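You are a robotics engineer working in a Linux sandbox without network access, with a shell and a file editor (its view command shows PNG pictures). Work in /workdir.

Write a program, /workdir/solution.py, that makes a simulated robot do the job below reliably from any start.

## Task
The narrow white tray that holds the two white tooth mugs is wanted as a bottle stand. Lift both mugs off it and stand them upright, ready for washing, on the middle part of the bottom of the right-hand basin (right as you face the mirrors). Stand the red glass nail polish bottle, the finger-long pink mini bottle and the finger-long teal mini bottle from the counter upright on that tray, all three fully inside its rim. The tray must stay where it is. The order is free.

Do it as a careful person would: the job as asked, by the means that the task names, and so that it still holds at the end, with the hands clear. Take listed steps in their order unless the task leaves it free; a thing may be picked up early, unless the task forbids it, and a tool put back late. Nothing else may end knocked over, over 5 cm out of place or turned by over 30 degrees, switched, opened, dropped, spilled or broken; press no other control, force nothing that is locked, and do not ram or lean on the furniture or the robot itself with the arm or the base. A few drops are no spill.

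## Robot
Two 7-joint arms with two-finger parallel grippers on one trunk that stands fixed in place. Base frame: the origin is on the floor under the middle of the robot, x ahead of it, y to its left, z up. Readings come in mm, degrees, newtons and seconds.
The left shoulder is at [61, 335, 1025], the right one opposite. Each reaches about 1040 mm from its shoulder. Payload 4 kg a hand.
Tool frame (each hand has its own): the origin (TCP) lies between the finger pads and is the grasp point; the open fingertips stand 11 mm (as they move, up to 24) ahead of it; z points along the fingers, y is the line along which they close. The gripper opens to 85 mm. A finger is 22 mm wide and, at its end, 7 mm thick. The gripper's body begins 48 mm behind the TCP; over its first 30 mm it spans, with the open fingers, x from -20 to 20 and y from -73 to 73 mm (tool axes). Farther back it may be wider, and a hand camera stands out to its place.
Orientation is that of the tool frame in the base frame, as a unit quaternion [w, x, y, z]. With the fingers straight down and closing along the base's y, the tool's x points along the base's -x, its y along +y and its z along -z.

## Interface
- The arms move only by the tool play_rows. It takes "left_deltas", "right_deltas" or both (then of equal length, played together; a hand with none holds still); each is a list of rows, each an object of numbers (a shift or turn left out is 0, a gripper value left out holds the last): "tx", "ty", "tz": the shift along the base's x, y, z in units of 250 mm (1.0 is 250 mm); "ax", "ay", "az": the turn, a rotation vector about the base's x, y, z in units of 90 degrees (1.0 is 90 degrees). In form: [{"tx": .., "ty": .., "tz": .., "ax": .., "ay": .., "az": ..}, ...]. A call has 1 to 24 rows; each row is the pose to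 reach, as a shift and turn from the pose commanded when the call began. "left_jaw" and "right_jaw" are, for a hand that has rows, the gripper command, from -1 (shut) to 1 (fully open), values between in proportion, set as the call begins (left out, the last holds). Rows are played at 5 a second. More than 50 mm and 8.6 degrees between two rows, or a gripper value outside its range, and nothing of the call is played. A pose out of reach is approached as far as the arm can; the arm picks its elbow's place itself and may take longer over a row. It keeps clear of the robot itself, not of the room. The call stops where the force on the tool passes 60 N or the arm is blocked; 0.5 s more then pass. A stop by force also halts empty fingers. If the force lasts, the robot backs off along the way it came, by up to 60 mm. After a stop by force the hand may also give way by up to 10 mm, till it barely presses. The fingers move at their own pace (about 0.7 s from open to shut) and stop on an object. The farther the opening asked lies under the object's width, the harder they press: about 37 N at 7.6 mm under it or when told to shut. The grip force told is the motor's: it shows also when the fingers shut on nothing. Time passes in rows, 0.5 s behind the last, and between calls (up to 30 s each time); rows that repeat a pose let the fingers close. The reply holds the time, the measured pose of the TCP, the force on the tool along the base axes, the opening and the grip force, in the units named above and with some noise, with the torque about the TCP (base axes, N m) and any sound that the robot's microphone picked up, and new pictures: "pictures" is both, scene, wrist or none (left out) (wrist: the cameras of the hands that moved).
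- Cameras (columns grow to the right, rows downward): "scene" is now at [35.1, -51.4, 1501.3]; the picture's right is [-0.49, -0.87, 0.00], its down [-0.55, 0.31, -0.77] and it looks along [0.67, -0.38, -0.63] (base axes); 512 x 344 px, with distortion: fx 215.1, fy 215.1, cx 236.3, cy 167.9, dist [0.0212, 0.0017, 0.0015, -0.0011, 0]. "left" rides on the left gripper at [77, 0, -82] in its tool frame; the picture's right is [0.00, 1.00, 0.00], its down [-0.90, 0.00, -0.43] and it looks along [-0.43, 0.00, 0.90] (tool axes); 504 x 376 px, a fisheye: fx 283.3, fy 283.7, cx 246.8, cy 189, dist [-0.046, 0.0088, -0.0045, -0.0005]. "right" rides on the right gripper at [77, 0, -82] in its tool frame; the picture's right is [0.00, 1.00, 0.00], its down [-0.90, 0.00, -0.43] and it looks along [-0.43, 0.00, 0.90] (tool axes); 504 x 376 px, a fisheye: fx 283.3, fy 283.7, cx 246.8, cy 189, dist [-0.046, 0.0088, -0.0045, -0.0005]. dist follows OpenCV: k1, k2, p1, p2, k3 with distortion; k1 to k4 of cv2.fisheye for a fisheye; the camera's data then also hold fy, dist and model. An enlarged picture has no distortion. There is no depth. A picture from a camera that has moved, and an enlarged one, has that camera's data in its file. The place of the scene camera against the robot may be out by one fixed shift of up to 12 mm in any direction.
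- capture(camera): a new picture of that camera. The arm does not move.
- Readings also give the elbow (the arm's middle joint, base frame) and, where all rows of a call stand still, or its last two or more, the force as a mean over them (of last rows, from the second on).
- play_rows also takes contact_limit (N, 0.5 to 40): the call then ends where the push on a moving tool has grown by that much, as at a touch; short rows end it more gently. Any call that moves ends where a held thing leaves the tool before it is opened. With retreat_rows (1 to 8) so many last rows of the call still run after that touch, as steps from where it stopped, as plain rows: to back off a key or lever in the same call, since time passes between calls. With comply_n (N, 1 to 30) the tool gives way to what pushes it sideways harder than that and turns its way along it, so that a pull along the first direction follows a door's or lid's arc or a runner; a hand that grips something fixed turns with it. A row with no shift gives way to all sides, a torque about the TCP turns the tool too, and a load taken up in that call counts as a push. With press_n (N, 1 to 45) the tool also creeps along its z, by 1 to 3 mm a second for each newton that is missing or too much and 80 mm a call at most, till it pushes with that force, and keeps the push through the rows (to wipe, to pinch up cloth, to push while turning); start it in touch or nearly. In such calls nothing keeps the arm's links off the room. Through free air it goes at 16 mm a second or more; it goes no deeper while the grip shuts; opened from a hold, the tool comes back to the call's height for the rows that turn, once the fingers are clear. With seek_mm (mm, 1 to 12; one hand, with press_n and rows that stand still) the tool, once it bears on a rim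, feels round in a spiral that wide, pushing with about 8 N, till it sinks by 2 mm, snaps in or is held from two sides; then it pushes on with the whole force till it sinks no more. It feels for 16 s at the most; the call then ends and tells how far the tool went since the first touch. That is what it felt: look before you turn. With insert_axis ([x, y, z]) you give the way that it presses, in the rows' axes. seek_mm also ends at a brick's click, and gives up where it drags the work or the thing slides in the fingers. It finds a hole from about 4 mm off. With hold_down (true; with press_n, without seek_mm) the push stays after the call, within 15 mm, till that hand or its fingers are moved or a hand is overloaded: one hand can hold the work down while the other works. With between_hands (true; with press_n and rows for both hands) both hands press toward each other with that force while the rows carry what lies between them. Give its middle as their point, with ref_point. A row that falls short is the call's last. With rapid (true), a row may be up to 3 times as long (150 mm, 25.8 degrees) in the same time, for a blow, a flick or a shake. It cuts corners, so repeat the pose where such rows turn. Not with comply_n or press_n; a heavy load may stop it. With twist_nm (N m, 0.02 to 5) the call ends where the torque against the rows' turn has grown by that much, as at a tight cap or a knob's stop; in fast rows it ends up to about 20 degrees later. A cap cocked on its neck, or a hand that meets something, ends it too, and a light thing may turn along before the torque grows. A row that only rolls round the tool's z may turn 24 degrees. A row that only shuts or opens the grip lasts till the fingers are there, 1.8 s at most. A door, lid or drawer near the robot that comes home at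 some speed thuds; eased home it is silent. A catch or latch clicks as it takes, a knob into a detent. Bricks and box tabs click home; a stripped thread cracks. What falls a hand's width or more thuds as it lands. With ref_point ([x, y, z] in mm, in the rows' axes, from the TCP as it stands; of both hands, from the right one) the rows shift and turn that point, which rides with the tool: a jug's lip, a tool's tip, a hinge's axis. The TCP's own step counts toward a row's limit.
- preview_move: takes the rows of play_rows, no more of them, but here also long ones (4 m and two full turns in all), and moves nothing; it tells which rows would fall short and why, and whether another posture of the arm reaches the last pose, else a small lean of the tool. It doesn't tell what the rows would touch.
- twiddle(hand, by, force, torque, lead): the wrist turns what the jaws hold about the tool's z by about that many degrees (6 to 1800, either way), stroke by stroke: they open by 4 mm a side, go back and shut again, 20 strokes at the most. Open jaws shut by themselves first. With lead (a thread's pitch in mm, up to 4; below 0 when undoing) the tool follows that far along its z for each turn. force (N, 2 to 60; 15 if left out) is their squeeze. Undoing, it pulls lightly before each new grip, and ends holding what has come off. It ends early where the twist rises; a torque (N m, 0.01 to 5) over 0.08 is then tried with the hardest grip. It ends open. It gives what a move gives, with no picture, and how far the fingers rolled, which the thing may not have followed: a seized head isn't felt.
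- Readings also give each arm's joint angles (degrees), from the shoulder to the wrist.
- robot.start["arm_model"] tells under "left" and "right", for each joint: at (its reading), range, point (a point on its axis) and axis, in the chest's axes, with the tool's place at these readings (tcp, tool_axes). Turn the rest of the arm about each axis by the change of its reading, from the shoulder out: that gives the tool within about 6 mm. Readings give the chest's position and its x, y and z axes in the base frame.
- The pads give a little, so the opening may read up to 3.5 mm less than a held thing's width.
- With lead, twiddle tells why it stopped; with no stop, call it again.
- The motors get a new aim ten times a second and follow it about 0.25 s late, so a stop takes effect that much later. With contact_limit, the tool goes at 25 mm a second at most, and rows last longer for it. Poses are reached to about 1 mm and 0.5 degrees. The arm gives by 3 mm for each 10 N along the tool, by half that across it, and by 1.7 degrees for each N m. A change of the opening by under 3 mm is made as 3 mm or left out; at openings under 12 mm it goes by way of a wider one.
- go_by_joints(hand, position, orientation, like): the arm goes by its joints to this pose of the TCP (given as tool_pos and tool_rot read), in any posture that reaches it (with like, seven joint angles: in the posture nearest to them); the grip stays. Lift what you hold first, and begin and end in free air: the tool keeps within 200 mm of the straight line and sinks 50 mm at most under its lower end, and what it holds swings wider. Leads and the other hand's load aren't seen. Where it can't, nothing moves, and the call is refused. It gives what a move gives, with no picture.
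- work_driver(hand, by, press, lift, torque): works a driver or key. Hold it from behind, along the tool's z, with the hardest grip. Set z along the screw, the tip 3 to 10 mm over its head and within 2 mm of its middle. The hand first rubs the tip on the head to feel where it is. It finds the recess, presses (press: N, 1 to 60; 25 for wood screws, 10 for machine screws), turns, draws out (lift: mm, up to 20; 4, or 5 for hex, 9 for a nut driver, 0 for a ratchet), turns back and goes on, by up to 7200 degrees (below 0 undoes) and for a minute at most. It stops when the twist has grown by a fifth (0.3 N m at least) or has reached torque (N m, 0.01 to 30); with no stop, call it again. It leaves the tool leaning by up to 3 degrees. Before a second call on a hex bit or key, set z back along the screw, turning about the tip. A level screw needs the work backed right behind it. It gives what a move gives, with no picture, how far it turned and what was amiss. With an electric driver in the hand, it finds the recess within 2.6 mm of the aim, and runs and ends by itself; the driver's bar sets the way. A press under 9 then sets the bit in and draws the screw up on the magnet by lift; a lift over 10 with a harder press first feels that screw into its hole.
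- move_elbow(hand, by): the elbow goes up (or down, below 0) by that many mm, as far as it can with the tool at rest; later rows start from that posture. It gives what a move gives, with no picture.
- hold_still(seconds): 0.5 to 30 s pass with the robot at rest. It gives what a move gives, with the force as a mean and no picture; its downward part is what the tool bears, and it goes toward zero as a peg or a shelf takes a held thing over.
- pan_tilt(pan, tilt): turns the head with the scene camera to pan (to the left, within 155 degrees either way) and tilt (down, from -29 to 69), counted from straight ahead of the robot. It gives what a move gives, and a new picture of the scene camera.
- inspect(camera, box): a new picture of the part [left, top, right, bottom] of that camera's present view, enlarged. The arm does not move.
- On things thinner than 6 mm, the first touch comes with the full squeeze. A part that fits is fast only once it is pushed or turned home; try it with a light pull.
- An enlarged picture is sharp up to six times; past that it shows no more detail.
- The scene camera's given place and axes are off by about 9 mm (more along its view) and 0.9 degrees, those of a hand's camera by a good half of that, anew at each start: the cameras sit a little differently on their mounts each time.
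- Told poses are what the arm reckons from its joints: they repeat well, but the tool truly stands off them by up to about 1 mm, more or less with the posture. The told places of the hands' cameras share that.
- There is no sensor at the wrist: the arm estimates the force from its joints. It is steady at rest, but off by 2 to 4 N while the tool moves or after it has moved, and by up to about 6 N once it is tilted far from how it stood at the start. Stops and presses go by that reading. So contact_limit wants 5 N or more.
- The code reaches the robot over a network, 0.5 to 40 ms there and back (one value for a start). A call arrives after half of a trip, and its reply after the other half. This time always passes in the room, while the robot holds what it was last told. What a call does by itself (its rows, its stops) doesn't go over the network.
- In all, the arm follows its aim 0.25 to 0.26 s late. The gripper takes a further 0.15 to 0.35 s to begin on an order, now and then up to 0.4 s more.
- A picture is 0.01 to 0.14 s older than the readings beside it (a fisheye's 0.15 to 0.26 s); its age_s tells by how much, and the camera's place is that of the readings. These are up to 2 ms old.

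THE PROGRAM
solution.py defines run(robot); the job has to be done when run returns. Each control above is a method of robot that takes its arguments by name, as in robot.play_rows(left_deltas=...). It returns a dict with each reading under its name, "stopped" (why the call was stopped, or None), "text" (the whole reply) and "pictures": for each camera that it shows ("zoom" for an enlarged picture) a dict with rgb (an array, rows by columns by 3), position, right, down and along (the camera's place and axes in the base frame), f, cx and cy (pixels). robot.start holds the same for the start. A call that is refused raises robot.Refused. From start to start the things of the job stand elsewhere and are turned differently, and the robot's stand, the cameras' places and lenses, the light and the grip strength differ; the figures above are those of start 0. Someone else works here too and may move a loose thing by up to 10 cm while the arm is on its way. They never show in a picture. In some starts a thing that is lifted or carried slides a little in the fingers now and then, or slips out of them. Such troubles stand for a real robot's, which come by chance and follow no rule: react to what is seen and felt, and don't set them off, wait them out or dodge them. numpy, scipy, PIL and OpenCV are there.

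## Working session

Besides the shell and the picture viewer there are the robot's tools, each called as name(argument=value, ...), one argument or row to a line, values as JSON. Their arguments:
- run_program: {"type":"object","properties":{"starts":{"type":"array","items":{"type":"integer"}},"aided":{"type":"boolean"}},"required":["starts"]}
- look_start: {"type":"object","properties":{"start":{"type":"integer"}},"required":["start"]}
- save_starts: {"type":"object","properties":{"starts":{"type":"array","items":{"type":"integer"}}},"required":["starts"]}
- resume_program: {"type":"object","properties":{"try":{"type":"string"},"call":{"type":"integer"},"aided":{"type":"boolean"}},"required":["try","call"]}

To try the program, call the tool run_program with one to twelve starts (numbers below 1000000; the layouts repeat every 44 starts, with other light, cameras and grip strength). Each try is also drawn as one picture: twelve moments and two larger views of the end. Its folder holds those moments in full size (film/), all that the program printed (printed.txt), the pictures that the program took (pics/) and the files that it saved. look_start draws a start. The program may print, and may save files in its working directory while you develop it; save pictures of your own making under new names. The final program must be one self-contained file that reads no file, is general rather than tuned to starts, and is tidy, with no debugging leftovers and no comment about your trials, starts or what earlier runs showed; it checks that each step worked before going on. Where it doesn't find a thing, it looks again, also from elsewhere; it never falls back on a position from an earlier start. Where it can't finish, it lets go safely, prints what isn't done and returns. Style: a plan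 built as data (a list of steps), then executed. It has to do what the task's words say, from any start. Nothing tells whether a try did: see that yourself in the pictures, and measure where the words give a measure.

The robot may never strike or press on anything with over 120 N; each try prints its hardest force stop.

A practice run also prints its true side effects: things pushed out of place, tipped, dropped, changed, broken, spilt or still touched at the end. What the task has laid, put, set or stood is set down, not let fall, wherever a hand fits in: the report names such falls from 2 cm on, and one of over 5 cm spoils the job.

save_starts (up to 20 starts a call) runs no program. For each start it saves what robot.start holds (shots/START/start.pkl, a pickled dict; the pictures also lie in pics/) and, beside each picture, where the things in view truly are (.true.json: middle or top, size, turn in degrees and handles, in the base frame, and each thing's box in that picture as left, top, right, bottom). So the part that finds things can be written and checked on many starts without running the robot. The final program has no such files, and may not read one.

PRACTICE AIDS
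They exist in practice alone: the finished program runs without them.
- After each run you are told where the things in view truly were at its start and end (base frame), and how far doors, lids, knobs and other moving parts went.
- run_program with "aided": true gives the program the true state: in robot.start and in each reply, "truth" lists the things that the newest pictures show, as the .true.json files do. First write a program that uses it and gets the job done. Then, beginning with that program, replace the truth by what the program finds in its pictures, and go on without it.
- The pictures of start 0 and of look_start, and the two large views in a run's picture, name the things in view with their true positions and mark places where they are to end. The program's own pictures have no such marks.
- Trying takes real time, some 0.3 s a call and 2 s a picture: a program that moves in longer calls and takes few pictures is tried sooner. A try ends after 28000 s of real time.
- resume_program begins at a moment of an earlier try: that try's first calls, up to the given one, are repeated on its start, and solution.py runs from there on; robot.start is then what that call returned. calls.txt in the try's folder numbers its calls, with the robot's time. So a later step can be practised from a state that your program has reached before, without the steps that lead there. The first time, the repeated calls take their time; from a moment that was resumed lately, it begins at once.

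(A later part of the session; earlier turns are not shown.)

View /workdir/v/a.png

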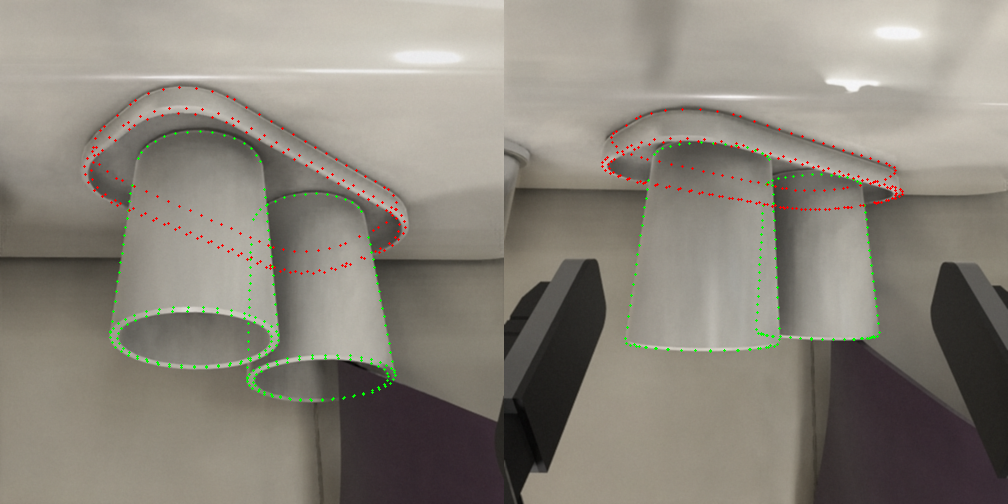

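```bash
cd /workdir && ls && wc -l src/*.py && cat src/a_head.py src/b_model.py
```

```text
ba.py
c14.npy
c2.npy
cam.py
dev.py
e1.py
e2.py
e3.py
e4.py
fing.py
kin0.py
kin_check.py
lib0.py
meas.py
mont.py
pics
runs
shots
solution.py
src
start0
t1.py
t2.py
t3.py
t4.py
t5.py
t6.py
t7.py
t8.py
tab.py
truth.py
v
   91 src/a_head.py
   56 src/b_model.py
  184 src/c_view.py
  198 src/d_find.py
  529 total
"""Move two tooth mugs from their tray into the basin and stand three small bottles on the tray.

Lengths are in mm and angles in degrees. Once the right-hand basin has been found, all work is done
in its frame: the origin lies on the floor under the middle of its bottom, u points to the wall,
v to the left and z up.
"""
import itertools
from dataclasses import dataclass, field

import cv2
import numpy as np
from scipy.spatial.transform import Rotation

UP = np.array([0.0, 0.0, 1.0])


# ---------------------------------------------------------------- geometry

def unit(vectors):
    vectors = np.asarray(vectors, float)
    return vectors / np.maximum(np.linalg.norm(vectors, axis=-1, keepdims=True), 1e-9)


def about_z(degrees):
    a = np.radians(np.asarray(degrees, float))
    c, s, o = np.cos(a), np.sin(a), np.zeros_like(a)
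    return np.stack([c, -s, o, s, c, o, o, o, o + 1], -1).reshape(a.shape + (3, 3))


def about_y(degrees):
    a = np.radians(np.asarray(degrees, float))
    c, s, o = np.cos(a), np.sin(a), np.zeros_like(a)
    return np.stack([c, o, s, o, o + 1, o, -s, o, c], -1).reshape(a.shape + (3, 3))


def from_vector(degrees):
    return Rotation.from_rotvec(degrees, degrees=True).as_matrix()


def to_vector(matrix):
    return Rotation.from_matrix(matrix).as_rotvec(degrees=True)


def wrap(degrees, period=360.0):
    return (degrees + period / 2) % period - period / 2


def ramp(values, zero, one):
    return np.clip((values - zero) / (one - zero), 0, 1).astype(np.float32)


def grid(*axes):
    return np.stack(np.meshgrid(*axes, indexing="ij"), -1).reshape(-1, len(axes)).astype(float)


@dataclass
class Pose:
    """A place and an orientation; the columns of turn are the frame's axes."""
    place: np.ndarray
    turn: np.ndarray

    def __matmul__(self, other):
        return Pose(self.place + self.turn @ other.place, self.turn @ other.turn)

    def inverse(self):
        return Pose(-self.turn.T @ self.place, self.turn.T)

    def apply(self, points):
        return np.asarray(points, float) @ self.turn.T + self.place

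    def shifted(self, by):
        return Pose(self.place + by, self.turn)

    def toward(self, other, part):
        swing = to_vector(other.turn @ self.turn.T)
        return Pose(self.place + (other.place - self.place) * part, from_vector(swing * part) @ self.turn)

    def gap(self, other):
        """Distance and angle to another pose."""
        return np.linalg.norm(other.place - self.place), np.linalg.norm(to_vector(other.turn @ self.turn.T))


def flat_pose(u, v, yaw=0.0, z=0.0):
    return Pose(np.array([u, v, z], float), about_z(yaw))


def tool_turn(heading, tilt, roll=0.0):
    """Fingers leaning by tilt from straight down toward heading; with no roll the camera is underneath."""
    return about_z(heading) @ about_y(-tilt) @ np.diag([-1.0, 1.0, -1.0]) @ about_z(roll)


# ---------------------------------------------------------------- the furniture, in the basin's frame

COUNTER_Z, BOTTOM_Z, LEDGE_Z, TRAY_FLOOR_Z, TRAY_RIM_Z = 813.0, 827.0, 925.0, 929.0, 937.0
COUNTER_FRONT_U, WALL_U = -97.0, 288.0
BASIN_FRONT_U, BASIN_BACK_U, BASIN_HALF_V, LEDGE_FRONT_U = -112.0, 278.0, 290.0, 135.0
OTHER_BASIN_V = 690.0
PLUG = np.array([38.0, 0.0, 845.0])
TAP = np.array([195.0, -5.0, LEDGE_Z])
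MIRROR_U, MIRROR_RADIUS, MIRROR_ROUND_Z, MIRROR_VS = 175.0, 216.0, 1416.0, (-65.0, 525.0)
TRAY_HALF_LENGTH, TRAY_HALF_WIDTH, TRAY_CORNER, TRAY_WALL = 75.0, 39.0, 30.0, 3.0


# ---------------------------------------------------------------- the things

@dataclass(frozen=True)
class Shape:
    """A thing that is round about its axis; heights count from its foot."""
    height: float
    solids: tuple          # (low, high, radius): cylinders that enclose it
    flanks: tuple          # (low, high, radius there, radius there): straight sides
    rings: tuple           # (height, radius, +1 at the top / -1 at the foot / 0 between, weight): circular edges
    bands: tuple           # (colour, low, high, radius, weight), the telling colour first
    colour_weight: float
    grip_height: float
    grip_width: float
    play: float            # how much wider than that the fingers stand when they come or go

    @property
    def radius(self):
        return self.solids[0][2]


def mini_bottle(colour, label):
    return Shape(92.0, ((0, 74, 15.3), (74, 92, 12.0)), ((3, 63, 15.0, 15.0), (78, 91, 12.0, 11.7)),
                 ((1, 14.6, -1, 1), (17, 15.2, 0, 1), (56, 15.2, 0, 1), (76, 12.0, 0, 0.6), (91.7, 11.3, 1, 1)),
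                 ((colour, 3, 14, 15, 2), (colour, 58, 65, 15, 2), (label, 22, 52, 15, 1), ("pale", 79, 89, 12, 1)),
                 1.0, 55.0, 30.0, 14.0)


MUG = Shape(75.0, ((0, 75, 30.0),), ((12, 73, 26.9, 29.7),),
            ((74.3, 29.7, 1, 1), (74.6, 27.2, 1, 1), (1, 25.8, -1, 0.4)),
            (("pale", 25, 65, 28, 1),), 0.3, 52.0, 58.0, 18.0)
POLISH = Shape(70.0, ((0, 36, 18.0), (36, 70, 7.5)), ((41, 68, 7.3, 6.1),),
               ((69.3, 5.6, 1, 1), (36.5, 7.4, 0, 1)),
               (("red", 5, 26, 14, 2), ("dark", 42, 66, 6.5, 1.5)), 1.0, 53.0, 14.0, 18.0)
SHAPES = {
    "first mug": MUG,
    "second mug": MUG,
    "nail polish": POLISH,
    "pink mini bottle": mini_bottle("pink", "pale"),
    "teal mini bottle": mini_bottle("teal", "dark"),
}
MUGS = [name for name, shape in SHAPES.items() if shape is MUG]
BOTTLES = [name for name in SHAPES if name not in MUGS]
```

```bash
cd /workdir && cat src/c_view.py src/d_find.py
```

```text
# ---------------------------------------------------------------- pictures

class View:
    """A picture with its camera's pose (axes: right, down, along) in some frame."""

    def __init__(self, picture, pose):
        self.picture, self.pose = picture, pose
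        self.rgb = np.asarray(picture["rgb"], np.float32)
        self.focal = np.array([picture["f"], picture.get("fy", picture["f"])], np.float32)
        self.centre = np.array([picture["cx"], picture["cy"]], np.float32)
        self.size = np.array(self.rgb.shape[1::-1])
        self.blind = np.zeros(self.rgb.shape[:2], np.float32)
        self.colours, self._edges = {}, {}

    @staticmethod
    def told_pose(picture):
        left, _, right = np.linalg.svd(np.array([picture[k] for k in ("right", "down", "along")], float).T)
        return Pose(np.array(picture["position"], float), left @ right)

    def lens(self, local):
        """Pixels of points given in the camera's own axes."""
        x, y, z = local[..., 0], local[..., 1], local[..., 2]
        k = [float(c) for c in self.picture.get("dist", ())]
        if self.picture.get("model") == "fisheye":
            radius = np.hypot(x, y) + 1e-6
            angle = np.minimum(np.arctan2(radius, z), 1.3)
            square = angle * angle
            scale = angle * (1 + square * (k[0] + square * (k[1] + square * (k[2] + square * k[3])))) / radius
            a, b = x * scale, y * scale
        else:
            z = np.maximum(z, 1e-2)
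            a, b = np.clip(x / z, -4, 4), np.clip(y / z, -4, 4)
            if k:
                square = np.minimum(a * a + b * b, 3.0)
                scale = 1 + square * (k[0] + square * (k[1] + square * k[4]))
                a, b = (a * scale + 2 * k[2] * a * b + k[3] * (square + 2 * a * a),
                        b * scale + k[2] * (square + 2 * b * b) + 2 * k[3] * a * b)
        return np.stack([a, b], -1) * self.focal + self.centre

    def local(self, points):
        return (np.asarray(points, np.float32) - self.pose.place.astype(np.float32)) @ self.pose.turn.astype(np.float32)

    def project(self, points):
        return self.lens(self.local(points))

    def pixels_per_mm(self, point):
        return self.focal[0] / np.linalg.norm(point - self.pose.place)

    @staticmethod
    def sample(image, pixels, outside=0.0):
        flat = pixels.reshape(-1, 2).astype(np.float32)
        count = len(flat)
        flat = np.concatenate([flat, np.zeros((-count % 1024, 2), np.float32)]).reshape(-1, 1024, 2)
        values = cv2.remap(image, flat, None, cv2.INTER_LINEAR, borderValue=(outside,) * 4)
        return values.reshape((-1,) + image.shape[2:])[:count].reshape(pixels.shape[:-1] + image.shape[2:])

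    def sees(self, pixels):
        return 1 - self.sample(self.blind, pixels, outside=1.0)

    def edges(self, blur):
        """Thin edges as double-angle direction vectors, spread over blur pixels; a clear edge has length 1."""
        if not self._edges:
            smooth = cv2.GaussianBlur(np.sqrt(self.rgb + 4), (0, 0), 1.0)
            gx, gy = (cv2.Sobel(smooth, cv2.CV_32F, *order, scale=1 / 8) for order in ((1, 0), (0, 1)))
            xx, yy, xy = (gx * gx).mean(2), (gy * gy).mean(2), (gx * gy).mean(2)
            direction = np.dstack([xx - yy, 2 * xy])
            strength = np.sqrt(np.linalg.norm(direction, axis=2))
            angle = np.arctan2(direction[..., 1], direction[..., 0]) / 2
            step = np.dstack([np.cos(angle), np.sin(angle)])
            here = grid(np.arange(self.size[1]), np.arange(self.size[0]))[:, ::-1].reshape(step.shape)
            ridge = (strength >= self.sample(strength, here + step)) & (strength > self.sample(strength, here - step))
            noise = 3 * np.percentile(strength, 30) + 0.004
            weight = ridge * strength ** 2 / (strength ** 2 + noise ** 2)
            self._edges[0] = (unit(direction) * weight[..., None]).astype(np.float32)
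        blur = round(max(float(blur), 0.8), 1)
        if blur not in self._edges:
            self._edges[blur] = cv2.GaussianBlur(self._edges[0], (0, 0), blur) * (2.3 * blur)
        return self._edges[blur]

    def match(self, points, tangents, shown, blur, local=False):
        """How well each outline (one per row of points) lies on the picture's edges, from 0 to about 1."""
        to_pixels = self.lens if local else self.project
        pixels = to_pixels(points)
        along = to_pixels(points + tangents) - pixels
        dx, dy = along[..., 0], along[..., 1]
        found = self.sample(self.edges(blur), pixels)
        agree = (found[..., 0] * (dy * dy - dx * dx) - found[..., 1] * 2 * dx * dy) / (dx * dx + dy * dy + 1e-9)
        shown = np.broadcast_to(shown, agree.shape)
        seen = shown * self.sees(pixels)
        return (np.clip(agree, -0.3, 1.25) * seen).sum(-1) / (0.7 * seen.sum(-1) + 0.3 * shown.sum(-1) + 1e-6)


def in_chunks(score, guesses, *args):
    return np.concatenate([score(guesses[i:i + 1500], *args) for i in range(0, len(guesses), 1500)])


def peaks(guesses, scores, apart, count):
    """The best guesses that lie at least apart (a value per column) from each other."""
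    scores, best = scores.copy(), []
    while len(best) < count and np.isfinite(scores.max()):
        best.append(guesses[scores.argmax()])
        scores[(np.abs(guesses - best[-1]) < apart).all(1)] = -np.inf
    return best


def polish_guess(score, guess, spread, blurs, samples=160):
    """Climb to the nearest peak of score(guesses, blur) while the edges get sharper."""
    random = np.random.default_rng(0)
    guess, cover = np.array(guess, float), np.diag(np.square(np.asarray(spread, float)))
    for blur in np.repeat(blurs, 3):
        tries = random.multivariate_normal(guess, cover, samples, method="eigh")
        tries[0] = guess
        elite = tries[np.argsort(-score(tries, blur))[:samples // 10]]
        cover = 0.2 * cover + (elite - guess).T @ (elite - guess) / len(elite)
        guess = elite.mean(0)
    return guess, float(score(guess[None], blurs[-1])[0])


# ---------------------------------------------------------------- outlines

def line(start, end, count):
    points = np.linspace(start, end, count)
    return points, np.tile(unit(points[-1] - points[0]), (count, 1))


def rounded_box(half_u, half_v, radius, z, step):
    """Points and tangents round a level rectangle with round corners."""
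    pieces = []
    for quarter in range(4):
        a, b = (half_u, half_v) if quarter % 2 == 0 else (half_v, half_u)
        angles = np.radians(np.arange(0.5, count := max(2, round(1.57 * radius / step))) * 90 / count)
        ring = np.stack([np.cos(angles), np.sin(angles), 0 * angles], 1)
        arc = (ring * radius + [a - radius, b - radius, z], np.cross(UP, ring))
        side = line([a, radius - b, z], [a, b - radius, z], max(2, round(2 * (b - radius) / step)))
        pieces += [(p @ about_z(90 * quarter).T, t @ about_z(90 * quarter).T) for p, t in (side, arc)]
    return joined(pieces)


def joined(pieces):
    return tuple(np.concatenate(part) for part in zip(*pieces))


def laid_out(points, guesses, shift=True):
    """Model points under each guess of (u, v, yaw)."""
    turned = points @ np.swapaxes(about_z(guesses[:, 2]), 1, 2)
    return turned + guesses[:, None, :3] * [1, 1, 0] if shift else turned


def finger_outline(width):
    """The edges of both open pads that the hand's own camera sees against the background."""
    pieces = []
    for side in (-1, 1):
        inner, outer = side * width / 2, side * (width / 2 + 6.6)
        pieces += [line([-11, inner, -24], [-11, inner, 6], 16),
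                   line([-7, inner, 11.4], [7, inner, 11.4], 12),
                   line([10.25, inner + side, 9.7], [10.25, outer - side, 9.7], 10),
                   line([11, outer, 0], [11, outer, 7], 6)]
    return joined(pieces)


def camera_error(view, width):
    """How a hand camera truly sits, against its told pose, from where its fingers show (view: tool frame)."""
    points, tangents = finger_outline(width)
    points, tangents = view.local(points), tangents @ view.pose.turn
    behind = points + np.cross(tangents, unit(points)) * 1.5
    ahead = 2 * points - behind
    usual = np.array([4.0, 4.0, 8.0, 1.0])
    grey = cv2.GaussianBlur(view.rgb.mean(2), (0, 0), 1.0)

    def score(errors, blur):
        turns = about_z(errors[:, 3])
        moved = [(p - errors[:, None, :3]) @ turns for p in (points, behind, ahead)]
        one, other = (view.sample(grey, view.lens(p)) for p in moved[1:])
        contrast = np.minimum(np.abs(one - other) / (one + other + 1), 0.4).mean(1)
        return (view.match(moved[0], tangents @ turns, 1.0, blur, local=True) + contrast
                - 0.002 * np.square(errors / usual).sum(1))

    steps = np.arange(-12, 12.1, 1.0)
    guesses = grid(steps, steps, np.arange(-21, 21.1, 1.5), [0])
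    guess = guesses[in_chunks(score, guesses, 2.0).argmax()]
    error, quality = polish_guess(score, guess, [1, 1, 1.5, 0.6], (2.0, 1.4, 1.0, 1.0), 300)
    return Pose(error[:3], about_z(error[3])), quality


# ---------------------------------------------------------------- finding the basin

def circle(centre, radius, count, first=(1, 0, 0), second=(0, 1, 0), span=(0, 360)):
    angles = np.radians(np.linspace(*span, count, endpoint=False) + (span[1] - span[0]) / count / 2)[:, None]
    return (centre + radius * (np.cos(angles) * first + np.sin(angles) * second),
            np.cos(angles) * second - np.sin(angles) * first)


def basin_outline(step, v=0.0):
    points, tangents = rounded_box((BASIN_BACK_U - BASIN_FRONT_U) / 2, BASIN_HALF_V, 40.0, LEDGE_Z - 3, step)
    points = points + [(BASIN_BACK_U + BASIN_FRONT_U) / 2, v, 0]
    return joined([(points, tangents), circle(PLUG + [0, v, 0], 31.0, round(400 / step))])


def vanity_outline(step):
    pieces = [basin_outline(step), basin_outline(2 * step, OTHER_BASIN_V)]
    for v, coarse in zip(MIRROR_VS, (1, 2)):
        pieces.append(circle(np.array([MIRROR_U, v, MIRROR_ROUND_Z]), MIRROR_RADIUS - 3,
                             round(1000 / step / coarse), (0, 1, 0), (0, 0, 1), (170, 370)))
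    pieces.append(line([COUNTER_FRONT_U, -800, COUNTER_Z - 50], [COUNTER_FRONT_U, 800, COUNTER_Z - 50], round(800 / step)))
    return joined(pieces)


def find_vanity(view):
    """The right-hand basin's frame in a wide picture (view: base frame), and how well it fits."""
    grey = cv2.GaussianBlur(view.rgb.mean(2), (0, 0), 1.5)
    dark = ramp(grey / np.median(grey), 0.7, 0.5)
    towel = np.c_[np.full(9, 200.0), grid([225, 260, 295], [1100, 1170, 1240])]

    def scorer(step):
        points, tangents = vanity_outline(step)

        def score(guesses, blur):
            placed, along = laid_out(points, guesses), laid_out(tangents, guesses, shift=False)
            cue = 0.12 * view.sample(dark, view.project(laid_out(towel, guesses))).mean(1)
            if guesses.shape[1] == 3:
                return view.match(placed, along, 1.0, blur) + cue
            placed = placed + guesses[:, None, 3:4] * UP
            turns = view.pose.turn @ from_vector(np.c_[guesses[:, 4:], np.zeros(len(guesses))])
            return (view.match((placed - view.pose.place) @ turns, along @ turns, 1.0, blur, local=True) + cue
                    - 0.003 * np.square(guesses[:, 3:] / [12, 0.6, 0.6]).sum(1))
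        return score

    guesses = grid(np.arange(0, 1000, 18), np.arange(-900, 901, 18), np.arange(-44, 45, 4))
    distance = np.hypot(guesses[:, 0], guesses[:, 1])
    guesses = guesses[(distance > 480) & (distance < 950)]
    guesses[:, 2] += np.degrees(np.arctan2(guesses[:, 1], guesses[:, 0]))
    fine = scorer(20)
    fits = [polish_guess(fine, np.r_[guess, 0, 0, 0], [10, 10, 2, 8, 0.4, 0.4], (3.0, 2.0, 1.4, 1.0))
            for guess in peaks(guesses, in_chunks(scorer(50), guesses, 3.5), [50, 50, 10], 8)]
    guess, quality = max(fits, key=lambda fit: fit[1])
    return flat_pose(*guess[:3]), quality


def refit_basin(view):
    """A correction of the basin's frame from a close picture (view: the frame believed so far)."""
    points, tangents = basin_outline(10)

    def score(guesses, blur):
        return view.match(laid_out(points, guesses), laid_out(tangents, guesses, shift=False), 1.0, blur)

    steps = np.arange(-65, 66, 5)
    guesses = grid(steps, steps, np.arange(-6, 6.1, 1.2))
    guess, quality = polish_guess(score, guesses[in_chunks(score, guesses, 3.0).argmax()], [3, 3, 0.7], (3.0, 2.0, 1.5))
    return flat_pose(*guess), quality


# ---------------------------------------------------------------- finding the things

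def colour_maps(view):
    """For each colour name, how much each pixel looks like it, with the white furniture as the reference."""
    if not view.colours:
        rgb = cv2.GaussianBlur(view.rgb, (0, 0), 1.0)
        some = rgb[::3, ::3].reshape(-1, 3)
        light = some.mean(1)
        white = np.median(some[(light >= np.percentile(light, 65)) & (light <= np.percentile(light, 95))], 0)
        logs = np.log((rgb + 8) / (white + 8))
        red, blue, level = logs[..., 0] - logs[..., 1], logs[..., 2] - logs[..., 1], logs.mean(2)
        grey = ramp(np.hypot(red, blue), 0.24, 0.14)
        view.colours = {
            "teal": ramp(red, -0.14, -0.28) * ramp(np.abs(blue - 0.04) + 0.25 * red, 0.1, 0.02),
            "pink": ramp(red, 0.1, 0.2) * ramp(blue - 0.1 * red, -0.01, 0.03) * ramp(level + 0.5 * red, -0.8, -0.55)
                    * ramp(red, 0.95, 0.75),
            "red": ramp(red, 0.22, 0.38) * ramp(level, -0.35, -0.55) * ramp(blue - 0.15 * red, 0.08, 0.02),
            "dark": ramp(level, -0.6, -0.9),
            "pale": ramp(level, -0.85, -0.55) * grey,
        }
    return view.colours


def round_frame(view, feet, axes, height):
    """Directions square to each axis, to the eye and to the side, and the eye's distance from the axis."""
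    to_eye = view.pose.place - feet - axes * height
    front = to_eye - axes * (to_eye * axes).sum(1, keepdims=True)
    distance = np.linalg.norm(front, axis=1, keepdims=True) + 1e-6
    return front / distance, np.cross(axes, front / distance), distance


def thing_outline(view, shape, feet, axes):
    """The outline of a round thing at each guess: points, tangents and which of them show."""
    front, side, distance = round_frame(view, feet, axes, shape.height / 2)
    eye_height = ((view.pose.place - feet) * axes).sum(1, keepdims=True)
    feet, axes, front, side = (a[:, None].astype(np.float32) for a in (feet, axes, front, side))
    points, tangents, shown = [], [], []
    for low, high, low_radius, high_radius in shape.flanks:
        count = round((high - low) / 3.5)
        heights, radii = (np.linspace(*ends, count)[:, None] for ends in ((low, high), (low_radius, high_radius)))
        lean = np.minimum(high_radius / distance, 0.9)[:, None]
        for sign in (-1, 1):
            out = lean * front + sign * np.sqrt(1 - lean ** 2) * side
            points.append(feet + heights * axes + radii * out)
            tangents.append(np.broadcast_to(axes + out * (high_radius - low_radius) / (high - low), points[-1].shape))
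            shown.append(np.ones(points[-1].shape[:2]))
    for height, radius, facing, weight in shape.rings:
        angles = np.linspace(-np.pi, np.pi, max(12, round(1.3 * radius)), endpoint=False)[:, None]
        points.append(feet + height * axes + radius * (np.cos(angles) * front + np.sin(angles) * side))
        tangents.append(np.cos(angles) * side - np.sin(angles) * front)
        near_half = np.cos(angles[:, 0]) > radius / distance + 0.1
        shown.append(weight * (near_half | (facing * (eye_height - height) > 0)))
    return np.concatenate(points, 1), np.concatenate(tangents, 1), np.concatenate(shown, 1)


def colour_match(view, shape, feet, axes):
    """How well the colour bands show at each guess, with none of the main colour beside them."""
    maps = colour_maps(view)
    front, side, _ = round_frame(view, feet, axes, shape.height / 2)
    total = weights = 1e-6
    for colour, low, high, radius, weight in shape.bands:
        places = grid(np.linspace(low, high, 3), [-0.6, 0, 0.6])
        middles = feet[:, None] + places[:, :1] * axes[:, None]
        across, toward = places[:, 1:] * side[:, None], np.sqrt(1 - places[:, 1:] ** 2) * front[:, None]
        pixels = view.project(middles + radius * (across + toward))
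        seen = view.sees(pixels)
        value = (view.sample(maps[colour], pixels) * seen).mean(1)
        if colour == shape.bands[0][0] and colour != "pale":
            beside = view.project(middles + (radius + 8) * np.sign(places[:, 1:] + 0.1) * side[:, None])
            value -= 0.8 * view.sample(maps[colour], beside).mean(1)
        total, weights = total + weight * value, weights + weight * (0.7 * seen.mean(1) + 0.3)
    return total / weights


def fit_thing(view, shape, placing, guesses, spread, tries=3):
    """The best pose of a thing, its edge match and its colour match; placing maps guesses to feet and axes."""
    def score(some, blur):
        feet, axes = placing(some)
        edges = view.match(*thing_outline(view, shape, feet, axes), blur)
        return edges + shape.colour_weight * colour_match(view, shape, feet, axes)

    spread = np.asarray(spread, float)
    colours = in_chunks(lambda some: colour_match(view, shape, *placing(some)), guesses)
    guesses = guesses[colours >= min(0.3, np.sort(colours)[-min(200, len(colours))])]
    scale = view.pixels_per_mm(placing(guesses)[0].mean(0))
    wide = float(np.clip(0.7 * spread[0] * scale, 1.5, 5.0))
    starts = peaks(guesses, in_chunks(score, guesses, wide), 4 * spread, tries)
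    fits = [polish_guess(score, start, spread, (wide, (wide + 1.2) / 2, 1.2), 100) for start in starts]
    feet, axes = placing(max(fits, key=lambda fit: fit[1])[0][None])
    edges = view.match(*thing_outline(view, shape, feet, axes), 1.2)[0]
    return axis_pose(feet[0], axes[0]), float(edges), float(colour_match(view, shape, feet, axes)[0])


def axis_pose(foot, axis):
    """The frame of a round thing: z along its axis and, unless it stands upright, y level."""
    level = np.cross(UP, axis)
    level = unit(level) if np.linalg.norm(level) > 0.02 else unit(np.cross(axis, [1.0, 0, 0]))
    return Pose(np.array(foot, float), np.stack([np.cross(level, axis), level, axis], 1))


def hide_thing(view, shape, pose):
    """Mark the pixels that a thing covers as telling nothing about others."""
    for low, high, radius in shape.solids:
        rims = np.concatenate([circle(UP * height, radius + 1.5, 24)[0] for height in (low, high)])
        hull = cv2.convexHull(np.round(view.project(pose.apply(rims))).astype(np.int32))
        cv2.fillConvexPoly(view.blind, hull, 1.0)


def tray_outline():
    length, width, corner = TRAY_HALF_LENGTH, TRAY_HALF_WIDTH, TRAY_CORNER
    rings = [rounded_box(length - inset, width - inset, corner - inset, z, 6.0)
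             for inset, z in ((0.3, TRAY_RIM_Z - 0.5), (TRAY_WALL, TRAY_RIM_Z - 0.3), (2.5, LEDGE_Z))]
    return (*joined(rings), np.concatenate([np.full(len(ring[0]), i == 2) for i, ring in enumerate(rings)]))


def fit_tray(view, guesses):
    """The tray's pose (x along its length) among guesses of (u, v, yaw), and how well it fits."""
    points, tangents, underside = tray_outline()

    def score(some, blur):
        placed, along = laid_out(points, some), laid_out(tangents, some, shift=False)
        facing = (np.cross(along, UP) * (view.pose.place - placed)).sum(2) > 0
        return view.match(placed, along, facing | ~underside, blur)

    wide = float(np.clip(2.2 * view.pixels_per_mm(np.r_[guesses[:, :2].mean(0), TRAY_RIM_Z]), 1.5, 5.0))
    fits = [polish_guess(score, start, [3, 3, 4], (wide, (wide + 1.2) / 2, 1.2), 120)
            for start in peaks(guesses, in_chunks(score, guesses, wide), [10, 10, 15], 5)]
    guess, quality = max(fits, key=lambda fit: fit[1])
    return flat_pose(*guess, z=TRAY_FLOOR_Z), quality
```

```bash
cd /workdir && cat dev.py truth.py mont.py lib0.py kin0.py
```

```text
import glob,pickle,sys,time,json
import numpy as np
np.set_printoptions(precision=2,suppress=True,linewidth=170)
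exec(''.join(open(f).read() for f in sorted(glob.glob('/workdir/src/[a-y]_*.py'))))
import truth
from mont import mont
def tpose(s,h):
    q=s[h+'_tool_rot'];return Pose(np.array(s[h+'_tool_pos']),Rotation.from_quat([*q[1:],q[0]]).as_matrix())
def start(n): return pickle.load(open(f'/workdir/shots/{n}/start.pkl','rb'))
def true_room(n):
    o,R,a=truth.frame(truth.things(n));return Pose(o,R)
def draw(view,pts,col=(0,255,0),im=None,k=1):
    if im is None: im=cv2.resize(view.rgb.astype(np.uint8),None,fx=k,fy=k,interpolation=cv2.INTER_CUBIC)
    for p in view.project(np.reshape(pts,(-1,3))): cv2.circle(im,(int(round((p[0]+.5)*k-.5)),int(round((p[1]+.5)*k-.5))),1,col,-1)
    return im
def runviews(run,err=None,i0=0):
    d=pickle.load(open(run+'/data.pkl','rb'));room=flat_pose(d['o'][0],d['o'][1],d['yaw'])
    p=d['pics'][i0];h=p['cam']
    if err is None:
        err,q=camera_error(View(p,tpose(p['state'],h).inverse()@View.told_pose(p)),p['state'][h+'_gripper_width']);print('cal',err.place,to_vector(err.turn),q)
    return [View(p,room.inverse()@View.told_pose(p)@(err if p['cam']==h else flat_pose(0,0))) for p in d['pics']],d,room
import json,pickle,os
import numpy as np
def things(n):
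    T={}
    for c in ['scene','right','left']:
        for t in json.load(open(f'/workdir/shots/{n}/pics/000_{c}.true.json'))['things']:
            p=t.get('centre',t.get('top'))
            T[(t['name'],tuple(p))]=t
    return list(T.values())
def frame(T):
    b=[t for t in T if t['name']=='far basin'][0]
    a=np.radians((b['yaw']+360)%360-180)
    R=np.array([[np.cos(a),-np.sin(a),0],[np.sin(a),np.cos(a),0],[0,0,1]])
    return np.array([b['top'][0],b['top'][1],0]),R,np.degrees(a)
if __name__=='__main__':
  for n in range(44):
    T=things(n); o,R,a=frame(T)
    s=f'{n:2d} base({o[0]:.0f},{o[1]:.0f},{a:.0f}) '
    for nm in ['mug tray','nail polish','mini body lotion bottle','mini shampoo bottle']:
        for t in T:
            if t['name']==nm and 'centre' in t:
                p=R.T@(np.array(t['centre'])-o)
                s+=f"| {nm[:9]} {p[0]:4.0f},{p[1]:4.0f}"+(f" ax{(t['yaw']+90-a+90)%180-90:4.0f}" if nm=='mug tray' else '')
    print(s)
import sys,pickle,numpy as np
from PIL import Image
def mont(ims,out,cols=3):
    w=max(i.shape[1] for i in ims);h=max(i.shape[0] for i in ims)
    cols=min(cols,len(ims))
    W=Image.new('RGB',(w*cols,h*((len(ims)+cols-1)//cols)))
    for i,a in enumerate(ims): W.paste(Image.fromarray(a),(i%cols*w,i//cols*h))
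    W.save(out)
if __name__=='__main__':
    d=pickle.load(open(sys.argv[1]+'/data.pkl','rb'))
    idx=list(map(int,sys.argv[2:])) or range(len(d['pics']))
    mont([d['pics'][i]['rgb'] for i in idx],'/workdir/v/a.png')
import numpy as np, pickle
from scipy.spatial.transform import Rotation as Rot
def q2R(q): return Rot.from_quat([q[1],q[2],q[3],q[0]]).as_matrix()
def R2q(R):
    x,y,z,w=Rot.from_matrix(R).as_quat(); return [float(w),float(x),float(y),float(z)]
def Rz(a): return Rot.from_euler('z',a,degrees=True).as_matrix()
def Ry(a): return Rot.from_euler('y',a,degrees=True).as_matrix()
DOWN=np.diag([-1.,1,-1])
def toolR(az,tilt,roll=0): return Rz(az)@Ry(-tilt)@DOWN@Rz(roll)
class X:
    def __init__(s,robot):
        s.r=robot; s.last=robot.start; s.pics=[]
        b=[t for t in robot.start.get('truth',[]) if t['name']=='far basin']
        if b:
            b=b[0]; s.yaw=(b['yaw']+360)%360-180; s.o=np.array([b['top'][0],b['top'][1],0]); s.R=Rz(s.yaw)
    def call(s,name,**k):
        r=getattr(s.r,name)(**k)
        if 'right_tool_pos' in r: s.last=r
        if r.get('stopped'): print('STOPPED',name,r['stopped'])
        return r
    def pose(s,h): return np.array(s.last[h+'_tool_pos']),q2R(s.last[h+'_tool_rot'])
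    def move(s,h,p,R,jaw=None,step=40,**k):
        for _ in range(4):
            p0,R0=s.pose(h); d=np.array(p)-p0; rv=Rot.from_matrix(R@R0.T).as_rotvec(degrees=True)
            n=int(max(1,np.ceil(np.linalg.norm(d)/step),np.ceil(np.linalg.norm(rv)/8)))
            rows=[dict(zip(['tx','ty','tz','ax','ay','az'],map(float,np.r_[d/250,rv/90]*i/n))) for i in range(1,min(n,24)+1)]
            a={h+'_deltas':rows}
            if jaw is not None: a[h+'_jaw']=jaw/42.5-1
            r=s.call('play_rows',**a,**k)
            if n<=24 or r['stopped']: break
        p1,R1=s.pose(h)
        e=np.linalg.norm(p1-p)
        if e>3: print('short by',round(e,1),s.last[h+'_joint angles'])
        return r
    def rmove(s,h,p,az,tilt,roll=0,**k): return s.move(h,s.o+s.R@np.array(p,float),toolR(az+s.yaw,tilt,roll),**k)
    def shot(s,cam,box=None,tag=''):
        r=s.call('capture',camera=cam) if box is None else s.call('inspect',camera=cam,box=box)
        p=dict(list(r['pictures'].values())[0]); p['tag']=tag; p['cam']=cam; p['state']={k:v for k,v in s.last.items() if k not in('pictures','text')}
        s.pics.append(p); return p
    def save(s): pickle.dump(dict(pics=s.pics,o=s.o,yaw=s.yaw,truth=s.r.start.get('truth')),open('data.pkl','wb'))
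L1,L2,L3=420.8,314.4,309.4
LO=np.array([-175,-126,-175,2,-175,-117,-175.]);HI=np.array([175,126,175,145,175,117,175.])
SG={'left':np.array([-1,1,1,1,1,1,1.]),'right':np.array([1,1,-1,1,-1,1,-1.])}
SH={'left':np.array([60,330,1025.]),'right':np.array([60,-330,1025.])}
def _rz(a):
    c,s=np.cos(a),np.sin(a);o=np.zeros_like(a);return np.stack([c,-s,o,s,c,o,o,o,o+1],-1).reshape(a.shape+(3,3))
def _ry(a):
    c,s=np.cos(a),np.sin(a);o=np.zeros_like(a);return np.stack([c,o,s,o,o+1,o,-s,o,c],-1).reshape(a.shape+(3,3))
def ik(h,P,R,psi):
    psi=np.radians(np.asarray(psi,float));W=P-L3*R[:,2];d=W-SH[h];n=np.linalg.norm(d);a=d/n
    if n>L1+L2-1: return np.zeros((0,7)),np.zeros((0,3)),[]
    t=(L1**2-L2**2+n*n)/(2*n);r=np.sqrt(max(L1**2-t*t,0))
    up=np.array([0,0,1.])-a[2]*a;up/=np.linalg.norm(up);side=np.cross(up,a)*(1 if h=='left' else -1)
    E=t*a+r*(np.cos(psi)[:,None]*up+np.sin(psi)[:,None]*side)
    e=E/L1;f=(d-E)/L2;out=[]
    for s in(1,-1):
        q2=s*np.arccos(e[:,2]);q1=np.arctan2(s*e[:,1],s*e[:,0]);A=_rz(q1)@_ry(q2)
        g=np.einsum('nji,nj->ni',A,f);q4=np.arccos(np.clip(g[:,2],-1,1));q3=np.arctan2(g[:,1],g[:,0])
        M=np.swapaxes(A@_rz(q3)@_ry(q4),1,2)@(R*[-1,-1,1])
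        for w in(1,-1):
            q6=w*np.arccos(np.clip(M[:,2,2],-1,1));q5=np.arctan2(w*M[:,1,2],w*M[:,0,2]);q7=np.arctan2(w*M[:,2,1],-w*M[:,2,0])
            out.append(np.degrees(np.stack([q1,q2,q3,q4,q5,q6,q7],-1))*SG[h])
    return np.concatenate(out),np.tile(E+SH[h],(4,1)),np.tile(np.degrees(psi),4)
def best(h,P,R,q0):
    q,E,ps=ik(h,P,R,np.arange(-30,81,5))
    if not len(q): return None
    m=np.minimum(q-LO,HI-q).min(1);m=np.minimum(m,np.minimum(abs(q[:,1]),abs(q[:,5])))
    c=-1*np.minimum(m,15)+0.3*abs(q-q0).sum(1)+0.2*abs(ps-30)+1000*(m<0)
    return q[c.argmin()]
def jmove(x,h,p,az,tilt,roll=0):
    P=x.o+x.R@np.array(p,float);R=toolR(az+x.yaw,tilt,roll);q=best(h,P,R,np.array(x.last[h+'_joint angles']))
    if q is None: print('out of reach',p,az,tilt); return
    try: x.call('go_by_joints',hand=h,position=P.tolist(),orientation=R2q(R),like=q.tolist())
    except Exception as e: print('refused',e)
    print('want',q.round(),'got',x.last[h+'_joint angles'],x.last['clock'])
```

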